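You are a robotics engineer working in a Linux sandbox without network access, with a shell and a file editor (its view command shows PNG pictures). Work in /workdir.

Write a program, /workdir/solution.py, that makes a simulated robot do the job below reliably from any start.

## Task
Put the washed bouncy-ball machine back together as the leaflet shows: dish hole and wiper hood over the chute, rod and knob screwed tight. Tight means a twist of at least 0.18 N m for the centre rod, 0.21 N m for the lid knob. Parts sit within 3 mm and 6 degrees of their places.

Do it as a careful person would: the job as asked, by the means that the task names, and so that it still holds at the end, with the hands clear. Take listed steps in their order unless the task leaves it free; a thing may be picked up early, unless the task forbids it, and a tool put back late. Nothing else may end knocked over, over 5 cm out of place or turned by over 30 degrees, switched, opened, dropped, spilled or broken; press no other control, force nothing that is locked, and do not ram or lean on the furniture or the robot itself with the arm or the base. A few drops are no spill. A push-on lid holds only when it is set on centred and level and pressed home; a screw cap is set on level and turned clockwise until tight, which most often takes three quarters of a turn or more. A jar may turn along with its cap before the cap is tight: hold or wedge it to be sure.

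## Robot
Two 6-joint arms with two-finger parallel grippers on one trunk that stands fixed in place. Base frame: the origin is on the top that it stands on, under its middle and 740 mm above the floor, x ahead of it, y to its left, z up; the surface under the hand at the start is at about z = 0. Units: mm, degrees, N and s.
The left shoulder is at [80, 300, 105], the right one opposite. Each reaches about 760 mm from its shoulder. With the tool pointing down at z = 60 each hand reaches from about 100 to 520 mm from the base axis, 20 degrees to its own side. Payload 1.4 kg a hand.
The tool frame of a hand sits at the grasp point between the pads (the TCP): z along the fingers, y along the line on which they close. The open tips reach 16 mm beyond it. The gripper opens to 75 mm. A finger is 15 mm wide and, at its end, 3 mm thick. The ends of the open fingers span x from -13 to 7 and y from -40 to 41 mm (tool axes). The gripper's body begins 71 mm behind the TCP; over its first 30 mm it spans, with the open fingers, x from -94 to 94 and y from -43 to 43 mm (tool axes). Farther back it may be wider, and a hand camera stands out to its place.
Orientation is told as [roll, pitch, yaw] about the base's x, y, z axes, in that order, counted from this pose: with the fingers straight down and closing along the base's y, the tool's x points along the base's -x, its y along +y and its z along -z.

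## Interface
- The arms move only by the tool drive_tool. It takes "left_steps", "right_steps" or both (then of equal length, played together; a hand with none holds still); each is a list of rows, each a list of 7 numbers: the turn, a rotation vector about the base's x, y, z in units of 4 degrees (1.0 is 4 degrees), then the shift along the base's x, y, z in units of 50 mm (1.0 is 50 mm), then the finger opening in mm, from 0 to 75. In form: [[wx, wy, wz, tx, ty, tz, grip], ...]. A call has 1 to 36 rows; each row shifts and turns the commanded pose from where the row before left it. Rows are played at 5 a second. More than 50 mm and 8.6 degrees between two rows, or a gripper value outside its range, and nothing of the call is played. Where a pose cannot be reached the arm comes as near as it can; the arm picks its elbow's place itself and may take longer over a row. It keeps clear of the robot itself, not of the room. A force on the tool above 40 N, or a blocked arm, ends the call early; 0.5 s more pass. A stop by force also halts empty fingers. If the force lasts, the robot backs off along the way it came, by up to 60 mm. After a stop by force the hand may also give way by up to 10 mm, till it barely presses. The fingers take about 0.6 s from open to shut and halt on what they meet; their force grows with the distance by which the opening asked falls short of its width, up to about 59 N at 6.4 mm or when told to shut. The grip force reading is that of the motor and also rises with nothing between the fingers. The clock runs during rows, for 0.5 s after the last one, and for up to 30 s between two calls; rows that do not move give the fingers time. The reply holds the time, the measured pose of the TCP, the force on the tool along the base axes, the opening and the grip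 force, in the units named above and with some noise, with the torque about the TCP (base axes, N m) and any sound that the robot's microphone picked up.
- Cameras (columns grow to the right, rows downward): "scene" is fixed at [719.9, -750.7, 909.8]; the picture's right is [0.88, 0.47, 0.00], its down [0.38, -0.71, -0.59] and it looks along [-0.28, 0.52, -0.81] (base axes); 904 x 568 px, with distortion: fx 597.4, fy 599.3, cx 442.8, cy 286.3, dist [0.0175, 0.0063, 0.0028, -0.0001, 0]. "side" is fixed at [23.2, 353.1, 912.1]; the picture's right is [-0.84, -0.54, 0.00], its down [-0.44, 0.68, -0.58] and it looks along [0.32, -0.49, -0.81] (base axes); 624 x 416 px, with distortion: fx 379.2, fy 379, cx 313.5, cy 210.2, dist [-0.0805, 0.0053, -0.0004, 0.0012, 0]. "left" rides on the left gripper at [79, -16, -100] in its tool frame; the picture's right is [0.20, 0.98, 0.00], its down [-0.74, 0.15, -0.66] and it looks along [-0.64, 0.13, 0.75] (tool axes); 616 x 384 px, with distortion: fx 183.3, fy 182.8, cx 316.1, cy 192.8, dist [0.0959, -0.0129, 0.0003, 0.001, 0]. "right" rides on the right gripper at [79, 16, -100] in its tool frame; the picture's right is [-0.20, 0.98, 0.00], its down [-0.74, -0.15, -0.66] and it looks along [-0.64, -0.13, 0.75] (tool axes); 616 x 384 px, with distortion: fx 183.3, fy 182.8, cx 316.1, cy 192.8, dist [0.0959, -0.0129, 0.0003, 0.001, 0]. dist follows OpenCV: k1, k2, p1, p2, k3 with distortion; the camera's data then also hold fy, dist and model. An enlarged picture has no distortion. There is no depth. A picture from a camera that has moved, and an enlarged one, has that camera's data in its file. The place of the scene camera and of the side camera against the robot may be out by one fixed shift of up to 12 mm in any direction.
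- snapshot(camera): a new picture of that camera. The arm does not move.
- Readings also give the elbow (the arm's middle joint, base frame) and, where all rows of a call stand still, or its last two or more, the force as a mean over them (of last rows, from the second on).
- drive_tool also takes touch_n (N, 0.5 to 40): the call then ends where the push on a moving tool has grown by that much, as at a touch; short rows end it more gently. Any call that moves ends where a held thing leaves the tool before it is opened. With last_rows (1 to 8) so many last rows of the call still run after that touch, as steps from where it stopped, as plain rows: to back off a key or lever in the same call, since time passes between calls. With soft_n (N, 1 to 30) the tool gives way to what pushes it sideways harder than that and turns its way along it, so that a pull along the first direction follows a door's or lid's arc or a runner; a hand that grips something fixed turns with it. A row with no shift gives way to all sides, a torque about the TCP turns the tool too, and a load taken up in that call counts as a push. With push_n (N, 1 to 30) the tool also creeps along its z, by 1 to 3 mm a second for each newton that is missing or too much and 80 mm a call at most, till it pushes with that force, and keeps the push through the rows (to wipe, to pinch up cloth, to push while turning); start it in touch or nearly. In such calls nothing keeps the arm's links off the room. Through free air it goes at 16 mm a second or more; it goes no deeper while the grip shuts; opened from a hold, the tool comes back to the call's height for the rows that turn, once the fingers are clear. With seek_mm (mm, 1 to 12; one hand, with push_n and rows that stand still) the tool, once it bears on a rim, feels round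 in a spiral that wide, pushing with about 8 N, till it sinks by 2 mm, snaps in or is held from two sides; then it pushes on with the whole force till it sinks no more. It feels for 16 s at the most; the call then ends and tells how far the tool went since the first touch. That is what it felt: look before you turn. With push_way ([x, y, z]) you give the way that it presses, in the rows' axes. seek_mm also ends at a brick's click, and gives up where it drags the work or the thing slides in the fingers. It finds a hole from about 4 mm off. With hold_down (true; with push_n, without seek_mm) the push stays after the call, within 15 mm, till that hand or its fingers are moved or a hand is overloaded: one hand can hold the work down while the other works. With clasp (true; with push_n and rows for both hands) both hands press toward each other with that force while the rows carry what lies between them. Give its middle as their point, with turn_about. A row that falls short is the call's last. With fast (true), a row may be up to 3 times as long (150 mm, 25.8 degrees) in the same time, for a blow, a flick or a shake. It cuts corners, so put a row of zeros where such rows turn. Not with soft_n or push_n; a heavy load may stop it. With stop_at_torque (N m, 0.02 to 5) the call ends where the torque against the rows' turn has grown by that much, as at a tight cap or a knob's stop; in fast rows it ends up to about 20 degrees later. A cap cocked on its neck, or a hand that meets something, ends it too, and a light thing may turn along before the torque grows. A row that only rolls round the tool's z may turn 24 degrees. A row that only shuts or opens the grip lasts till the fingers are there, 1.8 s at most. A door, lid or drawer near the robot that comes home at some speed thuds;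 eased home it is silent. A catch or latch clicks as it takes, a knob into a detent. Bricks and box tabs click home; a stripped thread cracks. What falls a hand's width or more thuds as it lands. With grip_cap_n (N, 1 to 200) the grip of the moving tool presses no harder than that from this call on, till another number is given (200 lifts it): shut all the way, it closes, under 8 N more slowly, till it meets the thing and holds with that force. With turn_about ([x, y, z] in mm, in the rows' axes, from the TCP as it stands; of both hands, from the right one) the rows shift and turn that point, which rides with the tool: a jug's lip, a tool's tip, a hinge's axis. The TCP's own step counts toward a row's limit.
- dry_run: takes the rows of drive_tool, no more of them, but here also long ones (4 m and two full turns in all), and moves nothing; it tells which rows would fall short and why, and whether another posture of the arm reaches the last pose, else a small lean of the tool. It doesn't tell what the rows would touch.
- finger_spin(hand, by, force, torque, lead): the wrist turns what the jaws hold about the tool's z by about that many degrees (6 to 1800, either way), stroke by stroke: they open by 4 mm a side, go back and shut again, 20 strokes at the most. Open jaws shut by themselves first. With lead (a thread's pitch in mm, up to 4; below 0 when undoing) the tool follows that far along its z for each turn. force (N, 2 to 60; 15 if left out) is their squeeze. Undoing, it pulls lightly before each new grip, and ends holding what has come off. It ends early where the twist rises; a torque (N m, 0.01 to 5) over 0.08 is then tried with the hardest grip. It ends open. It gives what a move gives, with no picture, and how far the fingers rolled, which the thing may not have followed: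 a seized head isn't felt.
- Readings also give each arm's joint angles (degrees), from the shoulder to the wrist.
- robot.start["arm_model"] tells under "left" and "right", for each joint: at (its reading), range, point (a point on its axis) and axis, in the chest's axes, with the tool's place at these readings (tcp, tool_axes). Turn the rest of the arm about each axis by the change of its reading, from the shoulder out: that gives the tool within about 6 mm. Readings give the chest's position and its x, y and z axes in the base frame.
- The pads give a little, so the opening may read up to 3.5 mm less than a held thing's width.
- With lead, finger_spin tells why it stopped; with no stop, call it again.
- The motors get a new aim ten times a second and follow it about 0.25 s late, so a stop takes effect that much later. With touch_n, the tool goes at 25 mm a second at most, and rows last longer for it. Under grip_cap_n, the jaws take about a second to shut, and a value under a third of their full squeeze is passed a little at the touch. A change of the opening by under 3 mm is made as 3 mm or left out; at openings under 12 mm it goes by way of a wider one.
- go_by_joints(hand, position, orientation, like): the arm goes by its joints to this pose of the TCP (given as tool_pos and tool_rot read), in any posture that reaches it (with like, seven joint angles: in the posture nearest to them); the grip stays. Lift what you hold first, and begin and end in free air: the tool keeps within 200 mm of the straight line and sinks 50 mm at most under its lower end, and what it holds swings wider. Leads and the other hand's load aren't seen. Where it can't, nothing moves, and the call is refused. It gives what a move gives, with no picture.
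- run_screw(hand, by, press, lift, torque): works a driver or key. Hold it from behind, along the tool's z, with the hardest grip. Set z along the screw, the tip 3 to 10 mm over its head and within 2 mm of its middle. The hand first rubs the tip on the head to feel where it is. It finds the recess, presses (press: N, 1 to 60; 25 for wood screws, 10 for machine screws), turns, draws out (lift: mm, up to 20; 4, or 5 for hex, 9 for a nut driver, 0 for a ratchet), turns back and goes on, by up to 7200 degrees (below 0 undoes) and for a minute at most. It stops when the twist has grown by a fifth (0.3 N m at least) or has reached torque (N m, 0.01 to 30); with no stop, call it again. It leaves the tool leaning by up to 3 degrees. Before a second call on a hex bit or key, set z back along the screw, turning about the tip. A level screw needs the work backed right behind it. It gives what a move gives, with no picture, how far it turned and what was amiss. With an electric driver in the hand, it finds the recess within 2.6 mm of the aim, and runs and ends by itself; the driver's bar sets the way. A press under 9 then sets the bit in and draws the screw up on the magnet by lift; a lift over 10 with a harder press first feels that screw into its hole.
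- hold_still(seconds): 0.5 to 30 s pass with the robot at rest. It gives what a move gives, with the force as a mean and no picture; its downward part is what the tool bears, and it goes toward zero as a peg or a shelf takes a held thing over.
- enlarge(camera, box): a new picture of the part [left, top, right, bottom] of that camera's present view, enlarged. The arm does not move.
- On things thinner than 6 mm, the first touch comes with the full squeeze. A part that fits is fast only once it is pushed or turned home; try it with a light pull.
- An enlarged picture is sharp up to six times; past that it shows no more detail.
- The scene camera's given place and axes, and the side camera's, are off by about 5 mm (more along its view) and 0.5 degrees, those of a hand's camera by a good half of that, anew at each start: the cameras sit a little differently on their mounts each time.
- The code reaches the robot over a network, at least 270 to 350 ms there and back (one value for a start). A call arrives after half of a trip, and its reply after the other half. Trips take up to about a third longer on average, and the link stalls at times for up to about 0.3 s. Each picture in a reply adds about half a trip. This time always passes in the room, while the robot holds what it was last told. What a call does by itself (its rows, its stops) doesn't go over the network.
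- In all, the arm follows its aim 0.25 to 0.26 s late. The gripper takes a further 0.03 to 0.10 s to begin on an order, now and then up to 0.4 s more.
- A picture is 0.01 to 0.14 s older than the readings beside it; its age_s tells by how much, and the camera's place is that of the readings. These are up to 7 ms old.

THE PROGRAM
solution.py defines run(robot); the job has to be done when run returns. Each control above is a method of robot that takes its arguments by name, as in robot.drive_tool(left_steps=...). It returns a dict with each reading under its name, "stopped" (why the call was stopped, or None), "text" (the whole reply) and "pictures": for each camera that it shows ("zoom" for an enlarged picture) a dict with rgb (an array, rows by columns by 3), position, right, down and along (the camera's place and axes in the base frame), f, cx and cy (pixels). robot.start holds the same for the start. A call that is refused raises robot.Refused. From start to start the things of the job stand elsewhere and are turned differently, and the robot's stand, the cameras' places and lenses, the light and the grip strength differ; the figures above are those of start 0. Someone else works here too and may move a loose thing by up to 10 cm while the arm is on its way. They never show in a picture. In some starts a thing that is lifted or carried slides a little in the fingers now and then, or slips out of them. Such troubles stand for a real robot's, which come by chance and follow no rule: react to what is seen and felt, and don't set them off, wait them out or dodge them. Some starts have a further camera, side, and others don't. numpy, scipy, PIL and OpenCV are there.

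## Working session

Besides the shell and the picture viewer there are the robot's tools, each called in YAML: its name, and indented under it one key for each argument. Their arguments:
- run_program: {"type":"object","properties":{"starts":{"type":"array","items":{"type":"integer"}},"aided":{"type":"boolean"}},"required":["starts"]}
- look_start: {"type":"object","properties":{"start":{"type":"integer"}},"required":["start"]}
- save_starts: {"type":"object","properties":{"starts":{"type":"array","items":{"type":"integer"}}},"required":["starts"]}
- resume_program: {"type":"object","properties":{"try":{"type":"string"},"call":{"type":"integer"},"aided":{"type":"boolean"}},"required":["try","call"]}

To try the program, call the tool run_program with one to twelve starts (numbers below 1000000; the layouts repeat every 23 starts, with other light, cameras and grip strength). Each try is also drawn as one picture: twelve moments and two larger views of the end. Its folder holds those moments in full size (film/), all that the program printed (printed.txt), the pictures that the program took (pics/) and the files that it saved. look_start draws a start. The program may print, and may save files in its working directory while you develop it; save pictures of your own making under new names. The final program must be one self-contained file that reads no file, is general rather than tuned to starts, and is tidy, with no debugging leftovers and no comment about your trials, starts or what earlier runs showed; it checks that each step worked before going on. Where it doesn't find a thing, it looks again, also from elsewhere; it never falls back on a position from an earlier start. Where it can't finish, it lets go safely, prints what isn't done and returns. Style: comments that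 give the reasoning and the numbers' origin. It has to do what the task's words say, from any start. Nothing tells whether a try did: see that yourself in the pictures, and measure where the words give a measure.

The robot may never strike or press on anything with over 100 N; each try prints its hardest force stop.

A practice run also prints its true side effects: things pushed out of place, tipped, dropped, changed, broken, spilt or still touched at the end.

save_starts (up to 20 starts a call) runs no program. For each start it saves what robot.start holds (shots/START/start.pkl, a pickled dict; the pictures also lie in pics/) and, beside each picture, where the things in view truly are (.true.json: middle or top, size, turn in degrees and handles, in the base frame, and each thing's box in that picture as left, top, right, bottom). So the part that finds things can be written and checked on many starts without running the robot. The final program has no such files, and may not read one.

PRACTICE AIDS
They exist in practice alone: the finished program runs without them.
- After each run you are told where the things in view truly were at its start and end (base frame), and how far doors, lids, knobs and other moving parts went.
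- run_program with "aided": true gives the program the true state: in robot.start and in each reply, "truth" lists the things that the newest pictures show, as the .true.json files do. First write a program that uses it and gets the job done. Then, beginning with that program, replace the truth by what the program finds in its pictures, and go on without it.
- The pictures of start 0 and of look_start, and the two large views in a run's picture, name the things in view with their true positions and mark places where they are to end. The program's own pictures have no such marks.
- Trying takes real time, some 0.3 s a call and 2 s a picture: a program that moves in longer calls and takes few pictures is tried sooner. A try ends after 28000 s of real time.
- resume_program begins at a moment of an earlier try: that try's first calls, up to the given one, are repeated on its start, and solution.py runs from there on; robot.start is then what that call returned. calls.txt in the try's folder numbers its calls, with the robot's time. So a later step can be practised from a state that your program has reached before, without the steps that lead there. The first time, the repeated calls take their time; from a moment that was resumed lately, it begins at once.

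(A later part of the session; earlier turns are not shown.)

```bash
cd /workdir; sed -n 279,385p src/k_job.py; cat runs/033_start161/log.txt | cut -c1-220
```

```text
                break
            self.glide(side, raised(goal(), HOP), goal(), pace=4)
        raise Trouble("the %s hand can't be lined up" % side)

    def reach(self, leg, target, tool, look, within, slack=2):
        """Brings the open hand to tool(0) by way of tool(1), with an eye on the target."""
        self.grip[leg.side] = leg.grasp.wide
        self.approach(leg.side, lambda: tool(1), target)
        self.line_up(leg.side, lambda: tool(1), look, 2.0)
        self.glide(leg.side, tool(0), pace=5)
        self.line_up(leg.side, lambda: tool(0), look, within, slack)

    def pick(self, leg):
        part, name, side, grasp = leg.part, leg.name, leg.side, leg.grasp

        def tool(share):
            T = self.belief.pose(name) @ leg.take
            return raised(T @ grasp.off(share), share * headroom(T, T @ grasp.T))

        def look():
            view = self.photo(side, self.around([name], side))
            if self.see(view, [name])[name] is False or self.misjudged(view, name):
                raise Trouble("the %s doesn't stand as it seemed to" % name)

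        self.reach(leg, name, tool, look, 1.6)
        self.set_grip(side, 0)
        if not grasp.width - 4.5 < self.width(side) < grasp.width + 2.5:
            self.set_grip(side, grasp.wide)
            raise Trouble("missed the " + name)
        self.held, way, lift = leg, [self.belief.pose(side)], self.lift_for(part)
        self.belief.add(name, inv(grasp.T), np.diag(np.square([1.5, 2.5, 2.5, 1.5, 0.6, 1.5])), side)
        # A part that was pushed right up to one of the robot's pillars is drawn clear of it first.
        for _, T, _ in FIXTURES.values():
            X = (apply(self.belief.pose(name), part.shape.pts) - T[:3, 3]) * [1, 1, 0]
            short = PILLAR + 6 - np.linalg.norm(X, axis=1).min()
            if short > 0:
                way.append(shifted(way[0], short * unit(X.mean(0)) + 3 * UP))
        self.glide(side, *way, raised(way[-1], lift))
        self.look(side, [name])

    def let_go(self, opening):
        """Hands the part's weight over to what it stands on, so that the hand doesn't spring up, and opens."""
        side, self.held = self.held.side, None
        self.glide(side, self.belief.pose(side), free=False)
        self.set_grip(side, opening)

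    def withdraw(self, leg):
        self.glide(leg.side, self.belief.pose(leg.side) @ inv(leg.grasp.T) @ leg.grasp.off(1), pace=6)

    def put_down(self, leg):
        name, side = leg.name, leg.side
        tool = lambda h: raised(leg.spot, h) @ leg.put @ inv(self.belief.value[name])
        # The foot is so heavy that it would swing in the fingers if it were tilted on the way.
        level = self.space(side, self.width(side)).level_way(self.belief.pose(name), leg.spot) if name == "foot" else None
        if level is None:
            self.approach(side, lambda: tool(LIFT), None)
        elif self.move(side, [level]):
            raise Trouble("the %s hand was stopped with the foot" % side)
        self.look(side, [name])
        self.glide(side, tool(LIFT), tool(14))
        self.lower(leg, tool, 14, -12)
        T = twisted(leg.spot @ leg.put, twist_to(leg.spot @ leg.put, self.belief.pose(name)) * [0, 0, 1, 1, 1, 0])
        self.let_go(leg.grasp.wide)
        self.belief.add(name, T, spread(0.03, 3, 5, 0.1) + ROCKING * lies(T))
        self.withdraw(leg)
        self.look(side, self.group(name))

    # ---- putting in

    def height(self, leg, tool):
        """How far the held part is above where tool(0) would put it."""
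        part = self.belief.value[leg.name]
        return ((self.belief.pose(leg.side) - tool(0)) @ part)[2, 3]

    def lower(self, leg, tool, start, end):
        """Goes down in short steps, since a soft wrist slides off what it is pressed on. Tells if it got there."""
        for h in np.linspace(start, end, int(np.ceil((start - end) / 4.5)) + 1)[1:]:
            self.move(leg.side, [self.joints(leg.side, np.array([tool(h + 2), tool(h)]))], free=False)
            if self.height(leg, tool) > h + 5:
                return False
        return True

    def sway(self, leg, T, radius, sink):
        """Circles round the tool pose T, pressing straight down just so hard that a free part would sink that far."""
        side, part = leg.side, self.belief.value[leg.name]
        q = self.joints(side, T)
        soft = ((self.aim_for(side, q) - self.aim_for(side, q, 1.0)) @ part)[2, 3]
        t = np.arange(1, 25) / 24
        size, a = np.sin(np.pi * t), 6 * np.pi * t
        twists = size[:, None] * np.c_[0 * t, 0 * t, 1.5 * np.sin(0.6 * a), radius * np.cos(a), radius * np.sin(a), 0 * t]
        way = [twisted(T, twist, (T @ part)[:3, 3]) for twist in twists]
        self.move(side, [[q, q], self.joints(side, np.array(way))], free=False, press=min(sink / soft, leg.part.weight + 4))

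    def watch(self, leg, slip, thorough=False):
        """A look at the held part and the machine, either of which may have slipped by about that much.
        From the hand one may hide the other, so the fixed cameras join in on demand or after a surprise."""
        name, names = leg.name, [leg.name] + self.machine
        self.belief.blur(name, spread(slip, slip, 0.7 * slip, 0.7 * slip))
        self.belief.blur("foot", spread(0.05, slip, slip, 0.05))
        seat = self.belief.pose("foot") @ leg.part.seat
        X = np.vstack([self.around([name], leg.side), apply(seat, leg.part.shape.corners),
                       *(seat[:3, 3] + d for d in np.vstack([np.eye(3), -np.eye(3)]) * 45)])
        view, before = self.photo(leg.side, X), self.belief.copy()
        there = {} if thorough else self.see(view, names)
        change = twist_to(before.pose(name, "foot"), self.belief.pose(name, "foot"))
        if not there.get(name) or not there["foot"] or norm(change) > 3:
            self.belief = before
>> survey #0
  #1 t3 driv l n13  [397.2, 296.8, 247.2] F [0.8, -0.1, 0.4] M [0.0, 0.02, -0.03] w 75.0  
  #2 t8 driv l n17  [181.6, 472.2, 397.3] F [0.4, 0.5, 0.0] M [-0.02, -0.01, 0.01] w 75.0  
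  #3 t11 driv r n12  [397.3, -297.0, 246.3] F [-1.1, 0.3, -1.5] M [-0.01, 0.02, -0.06] w 75.0  
  #4 t15 driv r n17  [180.3, -471.8, 399.5] F [-0.6, 0.2, -2.6] M [-0.03, -0.05, 0.01] w 75.0  
 see #5 left 0.2s left 0.80/290  
 see #6 right 0.2s righ 0.78/289  
 see #7 scene 0.0s  
>> spot #6-23 scene 26s missing ['rod'] | found whee err[ -8.6 -16.8  -0.1] yaw0.9 tilt0.0/0.0; jar err[-13.6 -19.5  -0.2] yaw45.2 tilt0.0/0.0; leaf ; body err[-12.3 -17.1  -0.3] yaw1.1 tilt0.0/0.0; lid err[ -6.3 -16.8  
 see #24 side 5.2s body 0.66/695 err[ -9.2 -13.7  -0.3] yaw0.7 tilt0.0/0.0; dish 0.67/509; foot 0.67/688; lid 0.79/612; whee 0.68/638; wipe 0.65/448; mech 0.56/493; chut 0.71/432; cup 0.75/571; knob 0.76/186; glob 0.67/1
 see #25 side 0.1s knob 0.77/181 err[ -7.1 -14.1  -0.4] yaw6.7 tilt0.0/0.0 
 see #26 side 0.3s mech 0.74/493 err[ -8.7 -14.2  -0.1] yaw0.2 tilt0.0/0.0 
>> spot #23-29 side 8s missing ['rod'] | found 
  #30 t70 driv l n36  [188.0, 93.6, 287.4] F [-0.1, 0.2, 1.5] M [0.01, 0.0, -0.02] w 75.0  
  #31 t71 driv l n1  [188.0, 93.6, 287.3] F [1.0, 0.5, 0.4] M [0.01, 0.01, -0.03] w 75.0  
 see #32 left 7.8s foot 0.68/676 err[-3.7 -8.7  0.1] yaw-0.7 tilt0.0/0.0; whee 0.64/622; lid 0.66/434; wipe 0.65/409; mech 0.68/478; chut 0.71/428; cup 0.76/570; knob 0.59/199; body 0.89/105; glob 0.59/977; leaf 0.55/352
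>> spot #31-35 left 9s missing ['rod'] | found 
 see #36 scene 2.4s body 0.78/676 err[ 4.3 -8.7 -0.1] yaw-0.1 tilt0.1/0.0; dish 0.68/509; foot 0.79/688; lid 0.81/601; whee 0.84/636; wipe 0.81/435; mech 0.73/492; chut 0.76/428; cup 0.77/571; knob 0.84/176; glob 0.58/10
>> spot #35-39 scene 5s missing ['rod'] | found 
 see #40 side 1.6s body 0.67/694 err[ 5.3 -8.7 -0. ] yaw-0.1 tilt0.1/0.0; dish 0.70/509; foot 0.67/685; lid 0.77/615; whee 0.68/639; wipe 0.65/448; mech 0.54/493; chut 0.70/431; cup 0.76/571; knob 0.72/186; glob 0.69/100
>> spot #39-43 side 3s missing [] | found rod err[-532.1  626.    -0.5] yaw1.5 tilt0.0/0.0
== SURVEY whee err[-0.7 -7.2  0. ] yaw-0.4 tilt0.0/0.0; jar err[ 9.2 -7.9 -0.2] yaw43.8 tilt0.1/0.0; leaf ; body err[ 5.2 -8.8 -0. ] yaw-0.1 tilt0.2/0.0; lid err[-2.9 -9.6 -0.4] yaw0.1 tilt0.0/0.0; foot err[ 0.9 -6.2  0.
== state 0043 at call 43
>> next_leg #43
<< next_leg <<run_path>.Leg object at 0x7f1e8eb1ab60>
== LEG #43 foot right g 22 lean 28 low 105 w 14 cost 0.8 [ 300. -156.    0.] 80s
>> recover #43 foot
 see #44 scene 0.5s foot 0.74/687 err[ 0.7 -6.5  0.1] yaw-1.1 tilt0.1/0.0 
>> misjudged #44 scene foot lead 0.000 -> 0.306 False
== state 0044 at call 44
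>> next_leg #44
<< next_leg <<run_path>.Leg object at 0x7f1e8eb7af30>
== LEG #44 foot right g 21 lean 20 low 105 w 14 cost 0.8 [ 300. -156.    0.] 92s
>> recover #44 foot
 see #45 scene 0.5s foot 0.75/686 err[ 0.6 -6.4  0. ] yaw-1.1 tilt0.1/0.0 
== state 0045 at call 45
>> next_leg #45
<< next_leg <<run_path>.Leg object at 0x7f1e8ebbe850>
== LEG #45 foot right g 23 lean 36 low 105 w 14 cost 1.0 [ 300. -156.    0.] 102s
>> recover #45 foot
 see #46 scene 0.4s foot 0.75/687 err[ 0.5 -6.4  0. ] yaw-1.1 tilt0.1/0.0 
== state 0046 at call 46
>> next_leg #46
<< next_leg <<run_path>.Leg object at 0x7f1e8ed92030>
== LEG #46 cup right g 139 lean -30 low 22 w 27.8 cost 5.8 seat 102s
>> recover #46 cup
 see #47 scene 0.1s cup 0.85/571 err[ 0.8 -8.7 -0.2] yaw-0.6 tilt0.0/0.0 
>> misjudged #47 scene cup lead 0.000 -> 0.582 False
 see #48 scene 0.1s foot 0.75/686 err[-0.2 -6.7 -0. ] yaw-1.0 tilt0.1/0.0 
== state 0048 at call 48
>> next_leg #48
<< next_leg <<run_path>.Leg object at 0x7f1e8ff0fed0>
== LEG #48 cup right g 184 lean -30 low 22 w 27.8 cost 5.9 seat 3s
>> recover #48 cup
 see #49 scene 0.1s cup 0.87/571 err[ 0.8 -8.7 -0.3] yaw-0.5 tilt0.1/0.0 
 see #50 scene 0.5s foot 0.75/686 err[-0.3 -6.6 -0. ] yaw-1.0 tilt0.1/0.0 
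== state 0050 at call 50
>> next_leg #50
<< next_leg <<run_path>.Leg object at 0x7f1e8c79ead0>
== LEG #50 cup right g 5 lean 10 low 17 w 56 cost 5.7 [ 228. -372.    0.] 2s
>> recover #50 cup
 see #51 scene 0.1s cup 0.88/571 err[ 0.8 -8.7 -0.3] yaw-0.5 tilt0.1/0.0 
 see #52 scene 0.1s foot 0.75/687 err[-0.4 -6.6 -0. ] yaw-1.0 tilt0.1/0.0 
== state 0052 at call 52
>> next_leg #52
<< next_leg <<run_path>.Leg object at 0x7f1e8c766a30>
== LEG #52 cup right g 20 lean 10 low 17 w 56 cost 5.7 [ 228. -372.    0.] 3s
>> recover #52 cup
 see #53 scene 0.1s cup 0.88/571 err[ 0.7 -8.6 -0.3] yaw-0.4 tilt0.1/0.0 
 see #54 scene 0.1s foot 0.75/687 err[-0.4 -6.6 -0. ] yaw-1.0 tilt0.1/0.0 
== state 0054 at call 54
>> next_leg #54
<< next_leg <<run_path>.Leg object at 0x7f1e8c71aa30>
== LEG #54 cup right g 113 lean 10 low 22 w 27.8 cost 5.7 [ 228. -372.    0.] 3s
>> recover #54 cup
 see #55 scene 0.1s cup 0.89/571 err[ 0.7 -8.6 -0.4] yaw-0.4 tilt0.1/0.0 
 see #56 scene 0.1s foot 0.75/686 err[-0.4 -6.5 -0. ] yaw-1.0 tilt0.1/0.0 
== state 0056 at call 56
>> next_leg #56
<< next_leg <<run_path>.Leg object at 0x7f1e8c73ea30>
== LEG #56 cup right g 128 lean 10 low 22 w 27.8 cost 5.7 [ 228. -372.    0.] 3s
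>> recover #56 cup
 see #57 scene 0.1s cup 0.89/571 err[ 0.7 -8.5 -0.4] yaw-0.4 tilt0.1/0.0 
 see #58 scene 0.1s foot 0.75/686 err[-0.5 -6.5 -0. ] yaw-1.0 tilt0.1/0.0 
== state 0058 at call 58
>> next_leg #58
<< next_leg <<run_path>.Leg object at 0x7f1e8c71eb70>
== LEG #58 cup right g 35 lean 10 low 24 w 56 cost 6.0 [ 228. -372.    0.] 3s
>> recover #58 cup
 see #59 scene 0.1s cup 0.89/571 err[ 0.7 -8.5 -0.4] yaw-0.4 tilt0.1/0.0 
 see #60 scene 0.5s foot 0.75/687 err[-0.5 -6.5 -0. ] yaw-1.0 tilt0.2/0.0 
== state 0060 at call 60
>> next_leg #60
<< next_leg <<run_path>.Leg object at 0x7f1e8c7a2b70>
== LEG #60 cup right g 50 lean 10 low 24 w 56 cost 6.0 [ 228. -372.    0.] 3s
>> recover #60 cup
 see #61 scene 0.1s cup 0.90/571 err[ 0.6 -8.4 -0.4] yaw-0.4 tilt0.1/0.0 
 see #62 scene 0.1s foot 0.75/687 err[-0.5 -6.5 -0. ] yaw-1.0 tilt0.2/0.0 
== state 0062 at call 62
>> next_leg #62
<< next_leg <<run_path>.Leg object at 0x7f1e8c79eb70>
== LEG #62 cup right g 6 lean 20 low 17 w 56 cost 6.1 [ 228. -372.    0.] 3s
>> recover #62 cup
 see #63 scene 0.1s cup 0.90/571 err[ 0.6 -8.4 -0.5] yaw-0.4 tilt0.1/0.0 
 see #64 scene 0.1s foot 0.75/687 err[-0.5 -6.4 -0. ] yaw-1.0 tilt0.2/0.0 
== state 0064 at call 64
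>> next_leg #64
<< next_leg <<run_path>.Leg object at 0x7f1e8c766a30>
== LEG #64 cup right g 21 lean 20 low 17 w 56 cost 6.1 [ 228. -372.    0.] 3s
>> recover #64 cup
 see #65 scene 0.1s cup 0.90/571 err[ 0.6 -8.4 -0.5] yaw-0.4 tilt0.1/0.0 
 see #66 scene 0.1s foot 0.75/687 err[-0.5 -6.4 -0. ] yaw-1.0 tilt0.2/0.0 
== state 0066 at call 66
>> next_leg #66
<< next_leg <<run_path>.Leg object at 0x7f1e8c7eea30>
== LEG #66 cup right g 65 lean 10 low 24 w 56 cost 6.3 [ 228. -372.    0.] 3s
>> recover #66 cup
 see #67 scene 0.1s cup 0.90/571 err[ 0.6 -8.3 -0.5] yaw-0.4 tilt0.1/0.0 
 see #68 scene 0.1s foot 0.75/686 err[-0.5 -6.4 -0. ] yaw-1.0 tilt0.2/0.0 
>> clear_off #68
```

```bash
cd /workdir; cat src/jj_find.py
```

```text
# ---------------------------------------------------------------- finding things

# Colours as ranges of log(red / green), log(blue / green) and log brightness, each counted from the
# table's in the same camera, which takes out its colour cast. Measured on known parts in many pictures.
RED, STEEL = ((0.45, 3), (-0.25, 0.2), (-3, 1)), ((-0.06, 0.19), (-0.05, 0.2), (-0.95, 1))
TABLE = ((-0.04, 0.04), (-0.04, 0.04), (-0.3, 0.3))
COLOURS = {  # in the order of the search: the plain ones first, which then hide no others
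    "wheel": ((-3, -0.2), (0.35, 3), (-3, 1)),
    "jar": ((0.1, 0.5), (-4, -1.15), (-1.5, 1)),
    "leaflet": ((0.1, 0.2), (0.015, 0.11), (-0.12, 1)),
    "body": RED, "lid": RED,
    "foot": ((0.04, 0.2), (0.03, 0.2), (-2, -0.55)),
    "dish": ((0.1, 0.22), (-0.08, 0.05), (-0.4, 1)),
    "wiper": ((0.47, 1.1), (-3, -0.3), (-3, 1)),
    "cup": ((-3, -0.2), (-3, -0.15), (-3, -0.3)),
    "knob": ((0.13, 0.44), (-1.15, -0.35), (-1.1, 0)),
    "globe": ((-0.12, -0.02), (0.03, 0.15), (-0.45, 0.05)),
    "mechanism": STEEL, "chute": STEEL, "rod": STEEL,
}
FOUND = 0.5  # share of edges that a thing must show when nothing else says that it is there
LOOKS = ((-65, 40), (-25, -60), (-55, 80), (0, 80), (30, -80), (55, 40))  # first and last joint: they cover the table
UNSURE = spread(0.03, 30, 100, 0.1)  # upright on the table, but anywhere
ROCKING = spread(0.6, 0, 0, 0.4)  # how a part lies on its side is known less well


@functools.lru_cache(None)
def core(name):
    """Points inside the coloured part of a thing; of the jar that is the lid alone."""
    shape = SHAPES[name]
    X = np.random.default_rng(0).uniform(shape.low, shape.high, (12000, 3))
    return X[(shape.distance(X) < 0) & (X[:, 2] > (110 if name == "jar" else 0))][:50]


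def middle_of(name, T):
    return apply(T, SHAPES[name].middle) * [1, 1, 0]


def lies(T):
    return tilt_of(T) > 20


def whole_turn(name, T):
    """Degrees after which a thing that stands like this looks the same again."""
    return 360 if lies(T) else 360 // (PARTS[name].fold if name in PARTS else ROUND if name == "jar" else 1)


def spun(name, T, yaw):
    return twisted(T, np.r_[UP * yaw, 0, 0, 0], middle_of(name, T))


def first(items):
    return items[0]


def sample(field, uv):
    flat_uv = uv.reshape(-1, uv.shape[-2], 2).astype(np.float32)
    values = [cv2.remap(field, flat_uv[i:i + 30000], None, cv2.INTER_NEAREST) for i in range(0, len(flat_uv), 30000)]
    return np.vstack(values).reshape(uv.shape[:-1])


class Finder(Scout):
    def __init__(self, robot):
        super().__init__(robot)
        self.green = {}  # for each camera: how many pixels of table it was taken from, and the table's colour
        self.lead = {}  # for each part: by how much its way round has fitted better than any other
        self.upset = set()  # the parts that have been lost, and so may have fallen over
        self.witness = {}  # for each thing that has only been found by one fair fit: the camera that did it

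    def tints(self, view):
        """Each pixel's colour, counted from the table's, and which pixels the robot leaves free."""
        level = np.log(view.smooth - 13)
        tints = np.dstack([level[..., 0] - level[..., 1], level[..., 2] - level[..., 1], level.mean(-1)])
        uv = np.stack(np.meshgrid(*[np.arange(2, n, 4) for n in view.size]), -1)
        X = view.on_level(uv, 0)
        free = ~behind_balls(X.reshape(-1, 3), view.T[:3, 3], view.arms + [0, 0, 0, 3]).reshape(X.shape[:2])
        # Right before the robot, nearly all that is greenish is table.
        some = tints[2::4, 2::4]
        green = some[free & (np.abs(X[..., :2] - [330, 0]) < [200, 330]).all(-1) & (np.abs(some[..., :2].sum(-1) + 0.3) < 0.12)]
        if len(green) > self.green.get(view.camera, (30,))[0]:
            self.green[view.camera] = len(green), np.median(green, 0)
        free = cv2.resize(free.astype(np.uint8), tuple(view.size), interpolation=cv2.INTER_NEAREST)
        return tints - self.green.get(view.camera, (0, np.inf))[1], free

    def colour_maps(self, view, group):
        """What each pixel says for being inside a thing, and for being just outside it; 0 where it is hidden."""
        tints, free = self.tints(view)
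        for name, shape in self.belief.shapes.items():
            for solid in shape.solids * (name not in group):
                uv, depth = view.project(apply(self.belief.pose(name), solid.tris.reshape(-1, 3)))
                if depth.min() > 5:
                    hull = cv2.convexHull(np.round(uv).astype(np.int32))
                    cv2.polylines(cv2.fillConvexPoly(free, hull, 0), [hull], True, 0, 3)
        within = lambda ranges: cv2.inRange(tints, *zip(*np.array(ranges, float).tolist())) > 0
        table = within(TABLE)
        mine = np.any([within(COLOURS[n]) for n in group], 0) & ~table
        if group == ["leaflet"]:  # its print counts as paper
            paper = mine.astype(np.uint8) * free
            for outline in cv2.findContours(paper, cv2.RETR_EXTERNAL, cv2.CHAIN_APPROX_SIMPLE)[0]:
                cv2.fillConvexPoly(paper, cv2.convexHull(outline), 1)
            mine = (paper > 0) & ~table
        return np.float32(free * (2.0 * mine - 1)), np.float32(free * (1.0 * table - mine))

    def vacant(self, name, X):
        """Which of these points on the table are beside the machine and the robot's feet, whose grey passes for steel."""
        taken = [*FIXTURES.values(), *(thing for n, thing in self.things([name]).items() if n == "foot")]
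        return np.all([shape.distance(apply(inv(T), X + 6 * UP)) > -4 for shape, T, _ in taken], 0)

    def likely_places(self, view, name, stance=np.eye(4)):
        """(score, pose) of places on the table where a picture shows a thing's colour in its outline, and table round it."""
        group = self.group(name)
        inside, outside = self.colour_maps(view, group)
        inner = np.vstack([apply(self.belief.pose(n, name) if n != name else stance, core(n)) for n in group])[::len(group)]
        corners = apply(stance, self.envelope(name))
        corners = corners[::len(corners) // 48 + 1]
        step = np.clip(np.ptp(corners[:, :2], axis=0).max() / 12, 4, 20)
        P = np.stack(np.meshgrid(np.arange(-100, 900, step), np.arange(-800, 800, step), [0.0]), -1).reshape(-1, 3)
        P = P[(self.table.distance(P) < SHIFT + 20) & self.vacant(name, P)]
        P = P[(sample(inside, view.project(P[:, None] + inner[:12] * [0.3, 0.3, 1])[0]) > 0).mean(1) > 0.15, None]
        if len(P) == 0:
            return []
        ways, scores = unit(ring(4, 0)[0][:, :2]), []
        yaws = range(0, whole_turn(name, stance), 30 if step < 20 else 15)
        for yaw in yaws:
            uv, depth = view.project(P + apply(flat(0, 0, 0, yaw), corners))
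            rim = np.take_along_axis(uv, np.einsum("nik,jk->nji", uv, ways).argmax(-1)[..., None], 1)
            rim += ways * (2 + 1.2 * step * view.f / depth.mean(1))[:, None, None]
            rim = np.concatenate([rim, (rim + np.roll(rim, 1, 1)) / 2], 1)
            within = sample(inside, view.project(P + apply(flat(0, 0, 0, yaw), inner))[0])
            beside = sample(outside, rim).mean(1)
            # The leaflet faces the robot; other tables have leaflets too, but they are not green.
            facing = unit(P[:, 0]) @ flat(0, 0, 0, yaw)[:3, 1] > 0.3 if name == "leaflet" else True
            scores.append((within.mean(1) + beside) * (beside > 0.05) * facing)
        scores, places = np.array(scores), []
        while scores.max() > 0.3 and len(places) < 3:
            k, i = np.unravel_index(scores.argmax(), scores.shape)
            places.append((scores[k, i], flat(*P[i, 0], yaws[k]) @ stance))
            scores[:, np.linalg.norm(P[:, 0] - P[i, 0], axis=1) < 30 + 6 * step] = 0
        return places

    def placed(self, name, T):
        belief = self.belief.copy()
        belief.add(name, T, UNSURE + ROCKING * lies(T))
        belief.shapes[name] = SHAPES[name]
        return belief

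    def try_out(self, view, name, guess):
        """The score and the belief after fitting a thing afresh from a guess."""
        belief = self.placed(name, guess)
        # A guess tells in which direction the thing lies from the camera, but hardly how far off.
        ray = guess[:3, 3] - belief.pose(view.camera)[:3, 3]
        cov = spread(5, 5, 2, 2) + block_diag(np.zeros((3, 3)), 0.01 * np.outer(ray, ray))
        belief.learn(Tie(name, view.camera, belief.pose(name, view.camera), cov))
        trial, scores, _ = self.judge(belief, [view], self.group(name))
        # A few edges fit anywhere, so a good part of the thing has to be in sight.
        share = trial.in_view(view, self.group(name)) * self.vacant(name, middle_of(name, trial.pose(name))[None])[0]
        return scores.get(name, 0) * min(1, share / 0.6), trial

    def quarters(self, view, name, T):
        """Fits of a part at T and turned by quarters; some show their way round only by a hole or a slot."""
        yaws = range(0, whole_turn(name, T) if name in PARTS else 1, 90)
        return [self.try_out(view, name, spun(name, T, yaw)) for yaw in yaws]

    def identify(self, view, name, T):
        """Tries a thing every way round near T. The likeliest fits, each as its score and its belief."""
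        reach = 12 + 0.15 * SHAPES[name].radius
        grid = np.linspace(-reach, reach, 21)
        shifts, guesses = np.stack(np.meshgrid(grid, grid, [0.0]), -1).reshape(-1, 1, 3), []
        for yaw in range(0, whole_turn(name, T), 15) if name != "leaflet" else range(-12, 13, 3):
            guess = spun(name, T, yaw)
            X, normal = self.placed(name, guess).lines(view, self.group(name))
            if len(X) > 20:
                px = view.f / np.median(view.project(X)[1])
                scores = view.agreement(X + shifts, normal, max(reach / 10, 0.035 * SHAPES[name].radius) * px)
                guesses.append((-scores.max(), yaw, shifted(guess, shifts[scores.argmax(), 0])))
        fits = {}
        for _, yaw, guess in sorted(guesses, key=lambda guess: guess[:2]):
            if len(fits) < 3 and all(abs(wrap(yaw - other, whole_turn(name, T))) > 25 for other in fits):
                fits[yaw] = self.try_out(view, name, guess)
        score, belief = max(fits.values(), key=first, default=(0, None))
        return [*fits.values(), *(self.quarters(view, name, belief.pose(name)) if score > 0.35 else ())]

    def every_stance(self, view, name, middle):
        return [fit for T in stances(name) for fit in self.identify(view, name, shifted(T, middle - middle_of(name, T)))]

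    def overview(self, camera, missing):
        """A camera's whole view. The things that are known tell how it truly stands; the plainest go first."""
        whole = self.photo(camera)
        known = sorted(set(self.loose()) - set(missing), key=lambda n: (
            -self.belief.in_view(whole, [n]) * min(SHAPES[n].radius, 70) * (n in PARTS and n != "globe"), n))
        self.see(whole, [n for name in known for n in self.group(name)])
        return whole

    def close_up(self, camera, name, *poses):
        """A picture that holds a thing in any of these poses, and if it is turned round or a little off."""
        middle, X = middle_of(name, poses[0]), np.vstack([apply(T, self.envelope(name)) for T in poses])
        rim = middle + ring(np.hypot(*(X - middle)[:, :2].T).max() + 12 + 0.15 * SHAPES[name].radius, 0)[0]
        return self.photo(camera, np.vstack([rim, rim + UP * X[:, 2].max()]))

    def spot(self, camera, names):
        """Looks for these things with one camera. Returns those that it didn't find."""
        whole, missing = self.overview(camera, names), list(names)
        for name in [n for n, witness in self.witness.items() if witness != camera and self.in_sight(camera, [n]) > 0.6]:
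            there = self.look(camera, [name])[name]
            if there is not None:
                del self.witness[name]
            if there is False:
                self.forget(name)
                missing.append(name)
        for name in list(missing):
            for _, T in self.likely_places(self.masked(whole), name) if name in missing else []:
                view = self.close_up(camera, name, T)
                # Parts of one colour are told apart by their edges.
                fits = [(*fit, n) for n in missing if COLOURS[n] == COLOURS[name] for fit in self.identify(view, n, T)]
                score, belief, best = max(fits, key=first, default=(0, None, name))
                if score > FOUND + 0.18 * (best == "leaflet"):  # its long edges fit even when it is slid along them
                    self.belief, self.lead[best] = belief, 0.0
                    self.witness.update({best: camera} if score < SURE else {})
                    missing.remove(best)
                if name not in missing:
                    break
        return missing

    def vantages(self, side=None):
        """Yields the cameras as they stand, and again each time that a free arm has gone to another look."""
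        yield from self.cameras(side)
        for count, look in enumerate(LOOKS):
            for side, mate in (SIDES, SIDES[::-1]):
                with contextlib.suppress(Trouble):
                    if not self.holds(side):
                        if not self.holds(mate):
                            self.park(mate)
                        self.rise(side)
                        self.travel(side, folded(side, *look, PEERING), wary=True)
                        yield from self.cameras(side)[:3 if count < 2 else 1]

    def survey(self):
        """Finds everything. The first looks are taken anyway, since they teach how each arm is bent."""
        self.wake()
        for side in SIDES:
            self.look(side, [side])
        missing, looks = list(COLOURS), 0
        for camera in self.vantages():
            looks += camera in SIDES
            if missing or self.witness or camera in SIDES:
                missing = self.spot(camera, missing)
            if not missing and looks >= (8 if self.witness else 4):
                break
        lost = [name for name in missing if name in PARTS]
        if lost:
            raise Trouble("can't find the " + ", ".join(lost))
        self.note_table()

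    def in_seat(self, camera, name):
        """Fits of a part in its seat and on its rims, if it was lost right over them."""
        part, T = PARTS[name], self.belief.pose(name, "foot")
        if name in self.machine or norm((T - part.seat)[:2, 3]) > 30:
            return
        view = self.photo(camera, self.around(self.machine, camera) + UP * part.shape.high[2] / 2)
        for h in (0, *part.gates):
            guess = self.placed(name, np.eye(4))
            guess.add(name, flat(*part.seat[:2, 3], part.seat[2, 3] + h, yaw_of(T)), spread(3, 4, 3, 3), "foot")
            trial, scores, _ = self.judge(guess, [view], self.machine + [name])
            # The seat's own edges may pass for some of the part's.
            yield scores.get(name, 0) * min(1, trial.in_view(view, [name]) / 0.4) - 0.05, trial

    def seek(self, camera, name, hints):
        """The best fit of a lost part in one camera, where its colour shows or at the points hinted at."""
        whole, tried = self.masked(self.overview(camera, [name])), []
        fits = [(0, None), *self.in_seat(camera, name)]
        places = sorted((place for T in stances(name) for place in self.likely_places(whole, name, T)), key=first, reverse=True)
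        middles = [middle_of(name, T) for _, T in places]
        for middle in middles[:1] + [X for X in hints if whole.shows(whole.project(X + 20 * UP)[0])] + middles[1:]:
            if len(tried) < 4 and max(fits, key=first)[0] < SURE and all(norm(middle - X) > 15 for X in tried):
                tried.append(middle)
                view = self.close_up(camera, name, *(shifted(T, middle - middle_of(name, T)) for T in stances(name)))
                fits += self.every_stance(view, name, middle)
        return max(fits, key=first)

    def find(self, side, name):
        """Looks till the evidence for one place is enough: one good fit, two fair ones, or one where the part was last."""
        clues = [(0.15 * (name in self.belief.shapes), middle_of(name, self.belief.pose(name)))]
        self.upset.add(name)
        for camera in self.vantages(side):
            score, belief = self.seek(camera, name, [X for _, X in clues])
            if score > FOUND:
                clues.append((score - SEEN, middle_of(name, belief.pose(name))))
                if sum(weight for weight, X in clues if norm(X - clues[-1][1]) < 20) > 0.22:
                    break
        else:
            raise Trouble("can't find the " + name)
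        self.belief, self.lead[name] = belief, 0.0
        if belief.parent[name] and self.seated(PARTS[name]):
            self.machine.append(name)
        elif belief.parent[name]:
            belief.attach(name, None)
            del self.lead[name]

    def confirm(self, side, name):
        """Is the thing where it is thought to be? Asks one camera after the other."""
        group = self.group(name)
        for camera in self.cameras(side):
            if self.in_sight(camera, group) > 0.35:
                view = self.photo(camera, self.around(group, camera))
                there = self.see(view, group)[group[0]]
                if there:
                    self.misjudged(view, name)
                if there is not None:
                    return there
        return None

    def misjudged(self, view, name):
        """Keeps count of how much better a part fits as it is than another way round. If it doesn't, turns it and tells."""
        T = self.belief.pose(name)
        if self.lead.get(name, 1) > 0.1 or len(self.group(name)) > 1:
            return False
        part, alike, others = PARTS[name], [(0, None)], [(0, None)]
        fits = self.every_stance(view, name, middle_of(name, T)) if name in self.upset else self.identify(view, name, T)
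        for score, belief in [self.try_out(view, name, T)] + fits:
            angle = min(norm(twist_to(T @ way, belief.pose(name))[:3]) for way in part.turns)
            # From one place, a box on its side may look much like an upright one that is a little nearer.
            score -= 0.08 * (abs(tilt_of(T) - tilt_of(belief.pose(name))) > 20)
            (alike if angle < (12 if part.fold == ROUND else 7) else others).append((score, belief))
        score, belief = max(others, key=first)
        self.lead[name] += max(alike, key=first)[0] - score
        if self.lead[name] > -0.005:
            return False
        self.belief, self.lead[name] = belief, -self.lead[name]
        return True

    def look_round(self, side, name, near):
        """Checks a thing and those near a point, and finds again what isn't there. Moved, if any is elsewhere."""
        names = [n for n in self.loose() if n in PARTS and (n == name or norm((self.belief.pose(n)[:3, 3] - near)[:2]) < 330)]
        before = {n: self.belief.pose(n) for n in names}
        doubtful = [n for n in names if n == name and self.confirm(side, n) is False]
        if not doubtful and set(names) - {name}:
            there = self.see(self.photo(side), [n for n in names for n in self.group(n)], keep=False)
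            doubtful = [n for n in names if n != name and there[n] is False and self.confirm(side, n) is False]
        for n in doubtful:
            self.find(side, n)
        for n in names:
            moved = twist_to(before[n], self.belief.pose(n))
            if n not in self.loose() or norm(moved[3:]) > 12 or norm(moved[:2 + (whole_turn(n, before[n]) > 15)]) > 10:
                raise Moved(n)

    def approach(self, side, goal, name):
        """Crosses high over the table, makes sure that nothing has moved, and only then goes down."""
        target = self.belief.pose(name)[:3, 3] if name else goal()[:3, 3] * [1, 1, 0]
        lookout = self.above(side, goal(), target)
        self.rise(side)
        if lookout is not None:
            self.travel(side, lookout, wary=True)
        self.look_round(side, name, target)
        self.park(SIDES[side == "left"])
        self.travel(side, self.joints(side, goal()))
```

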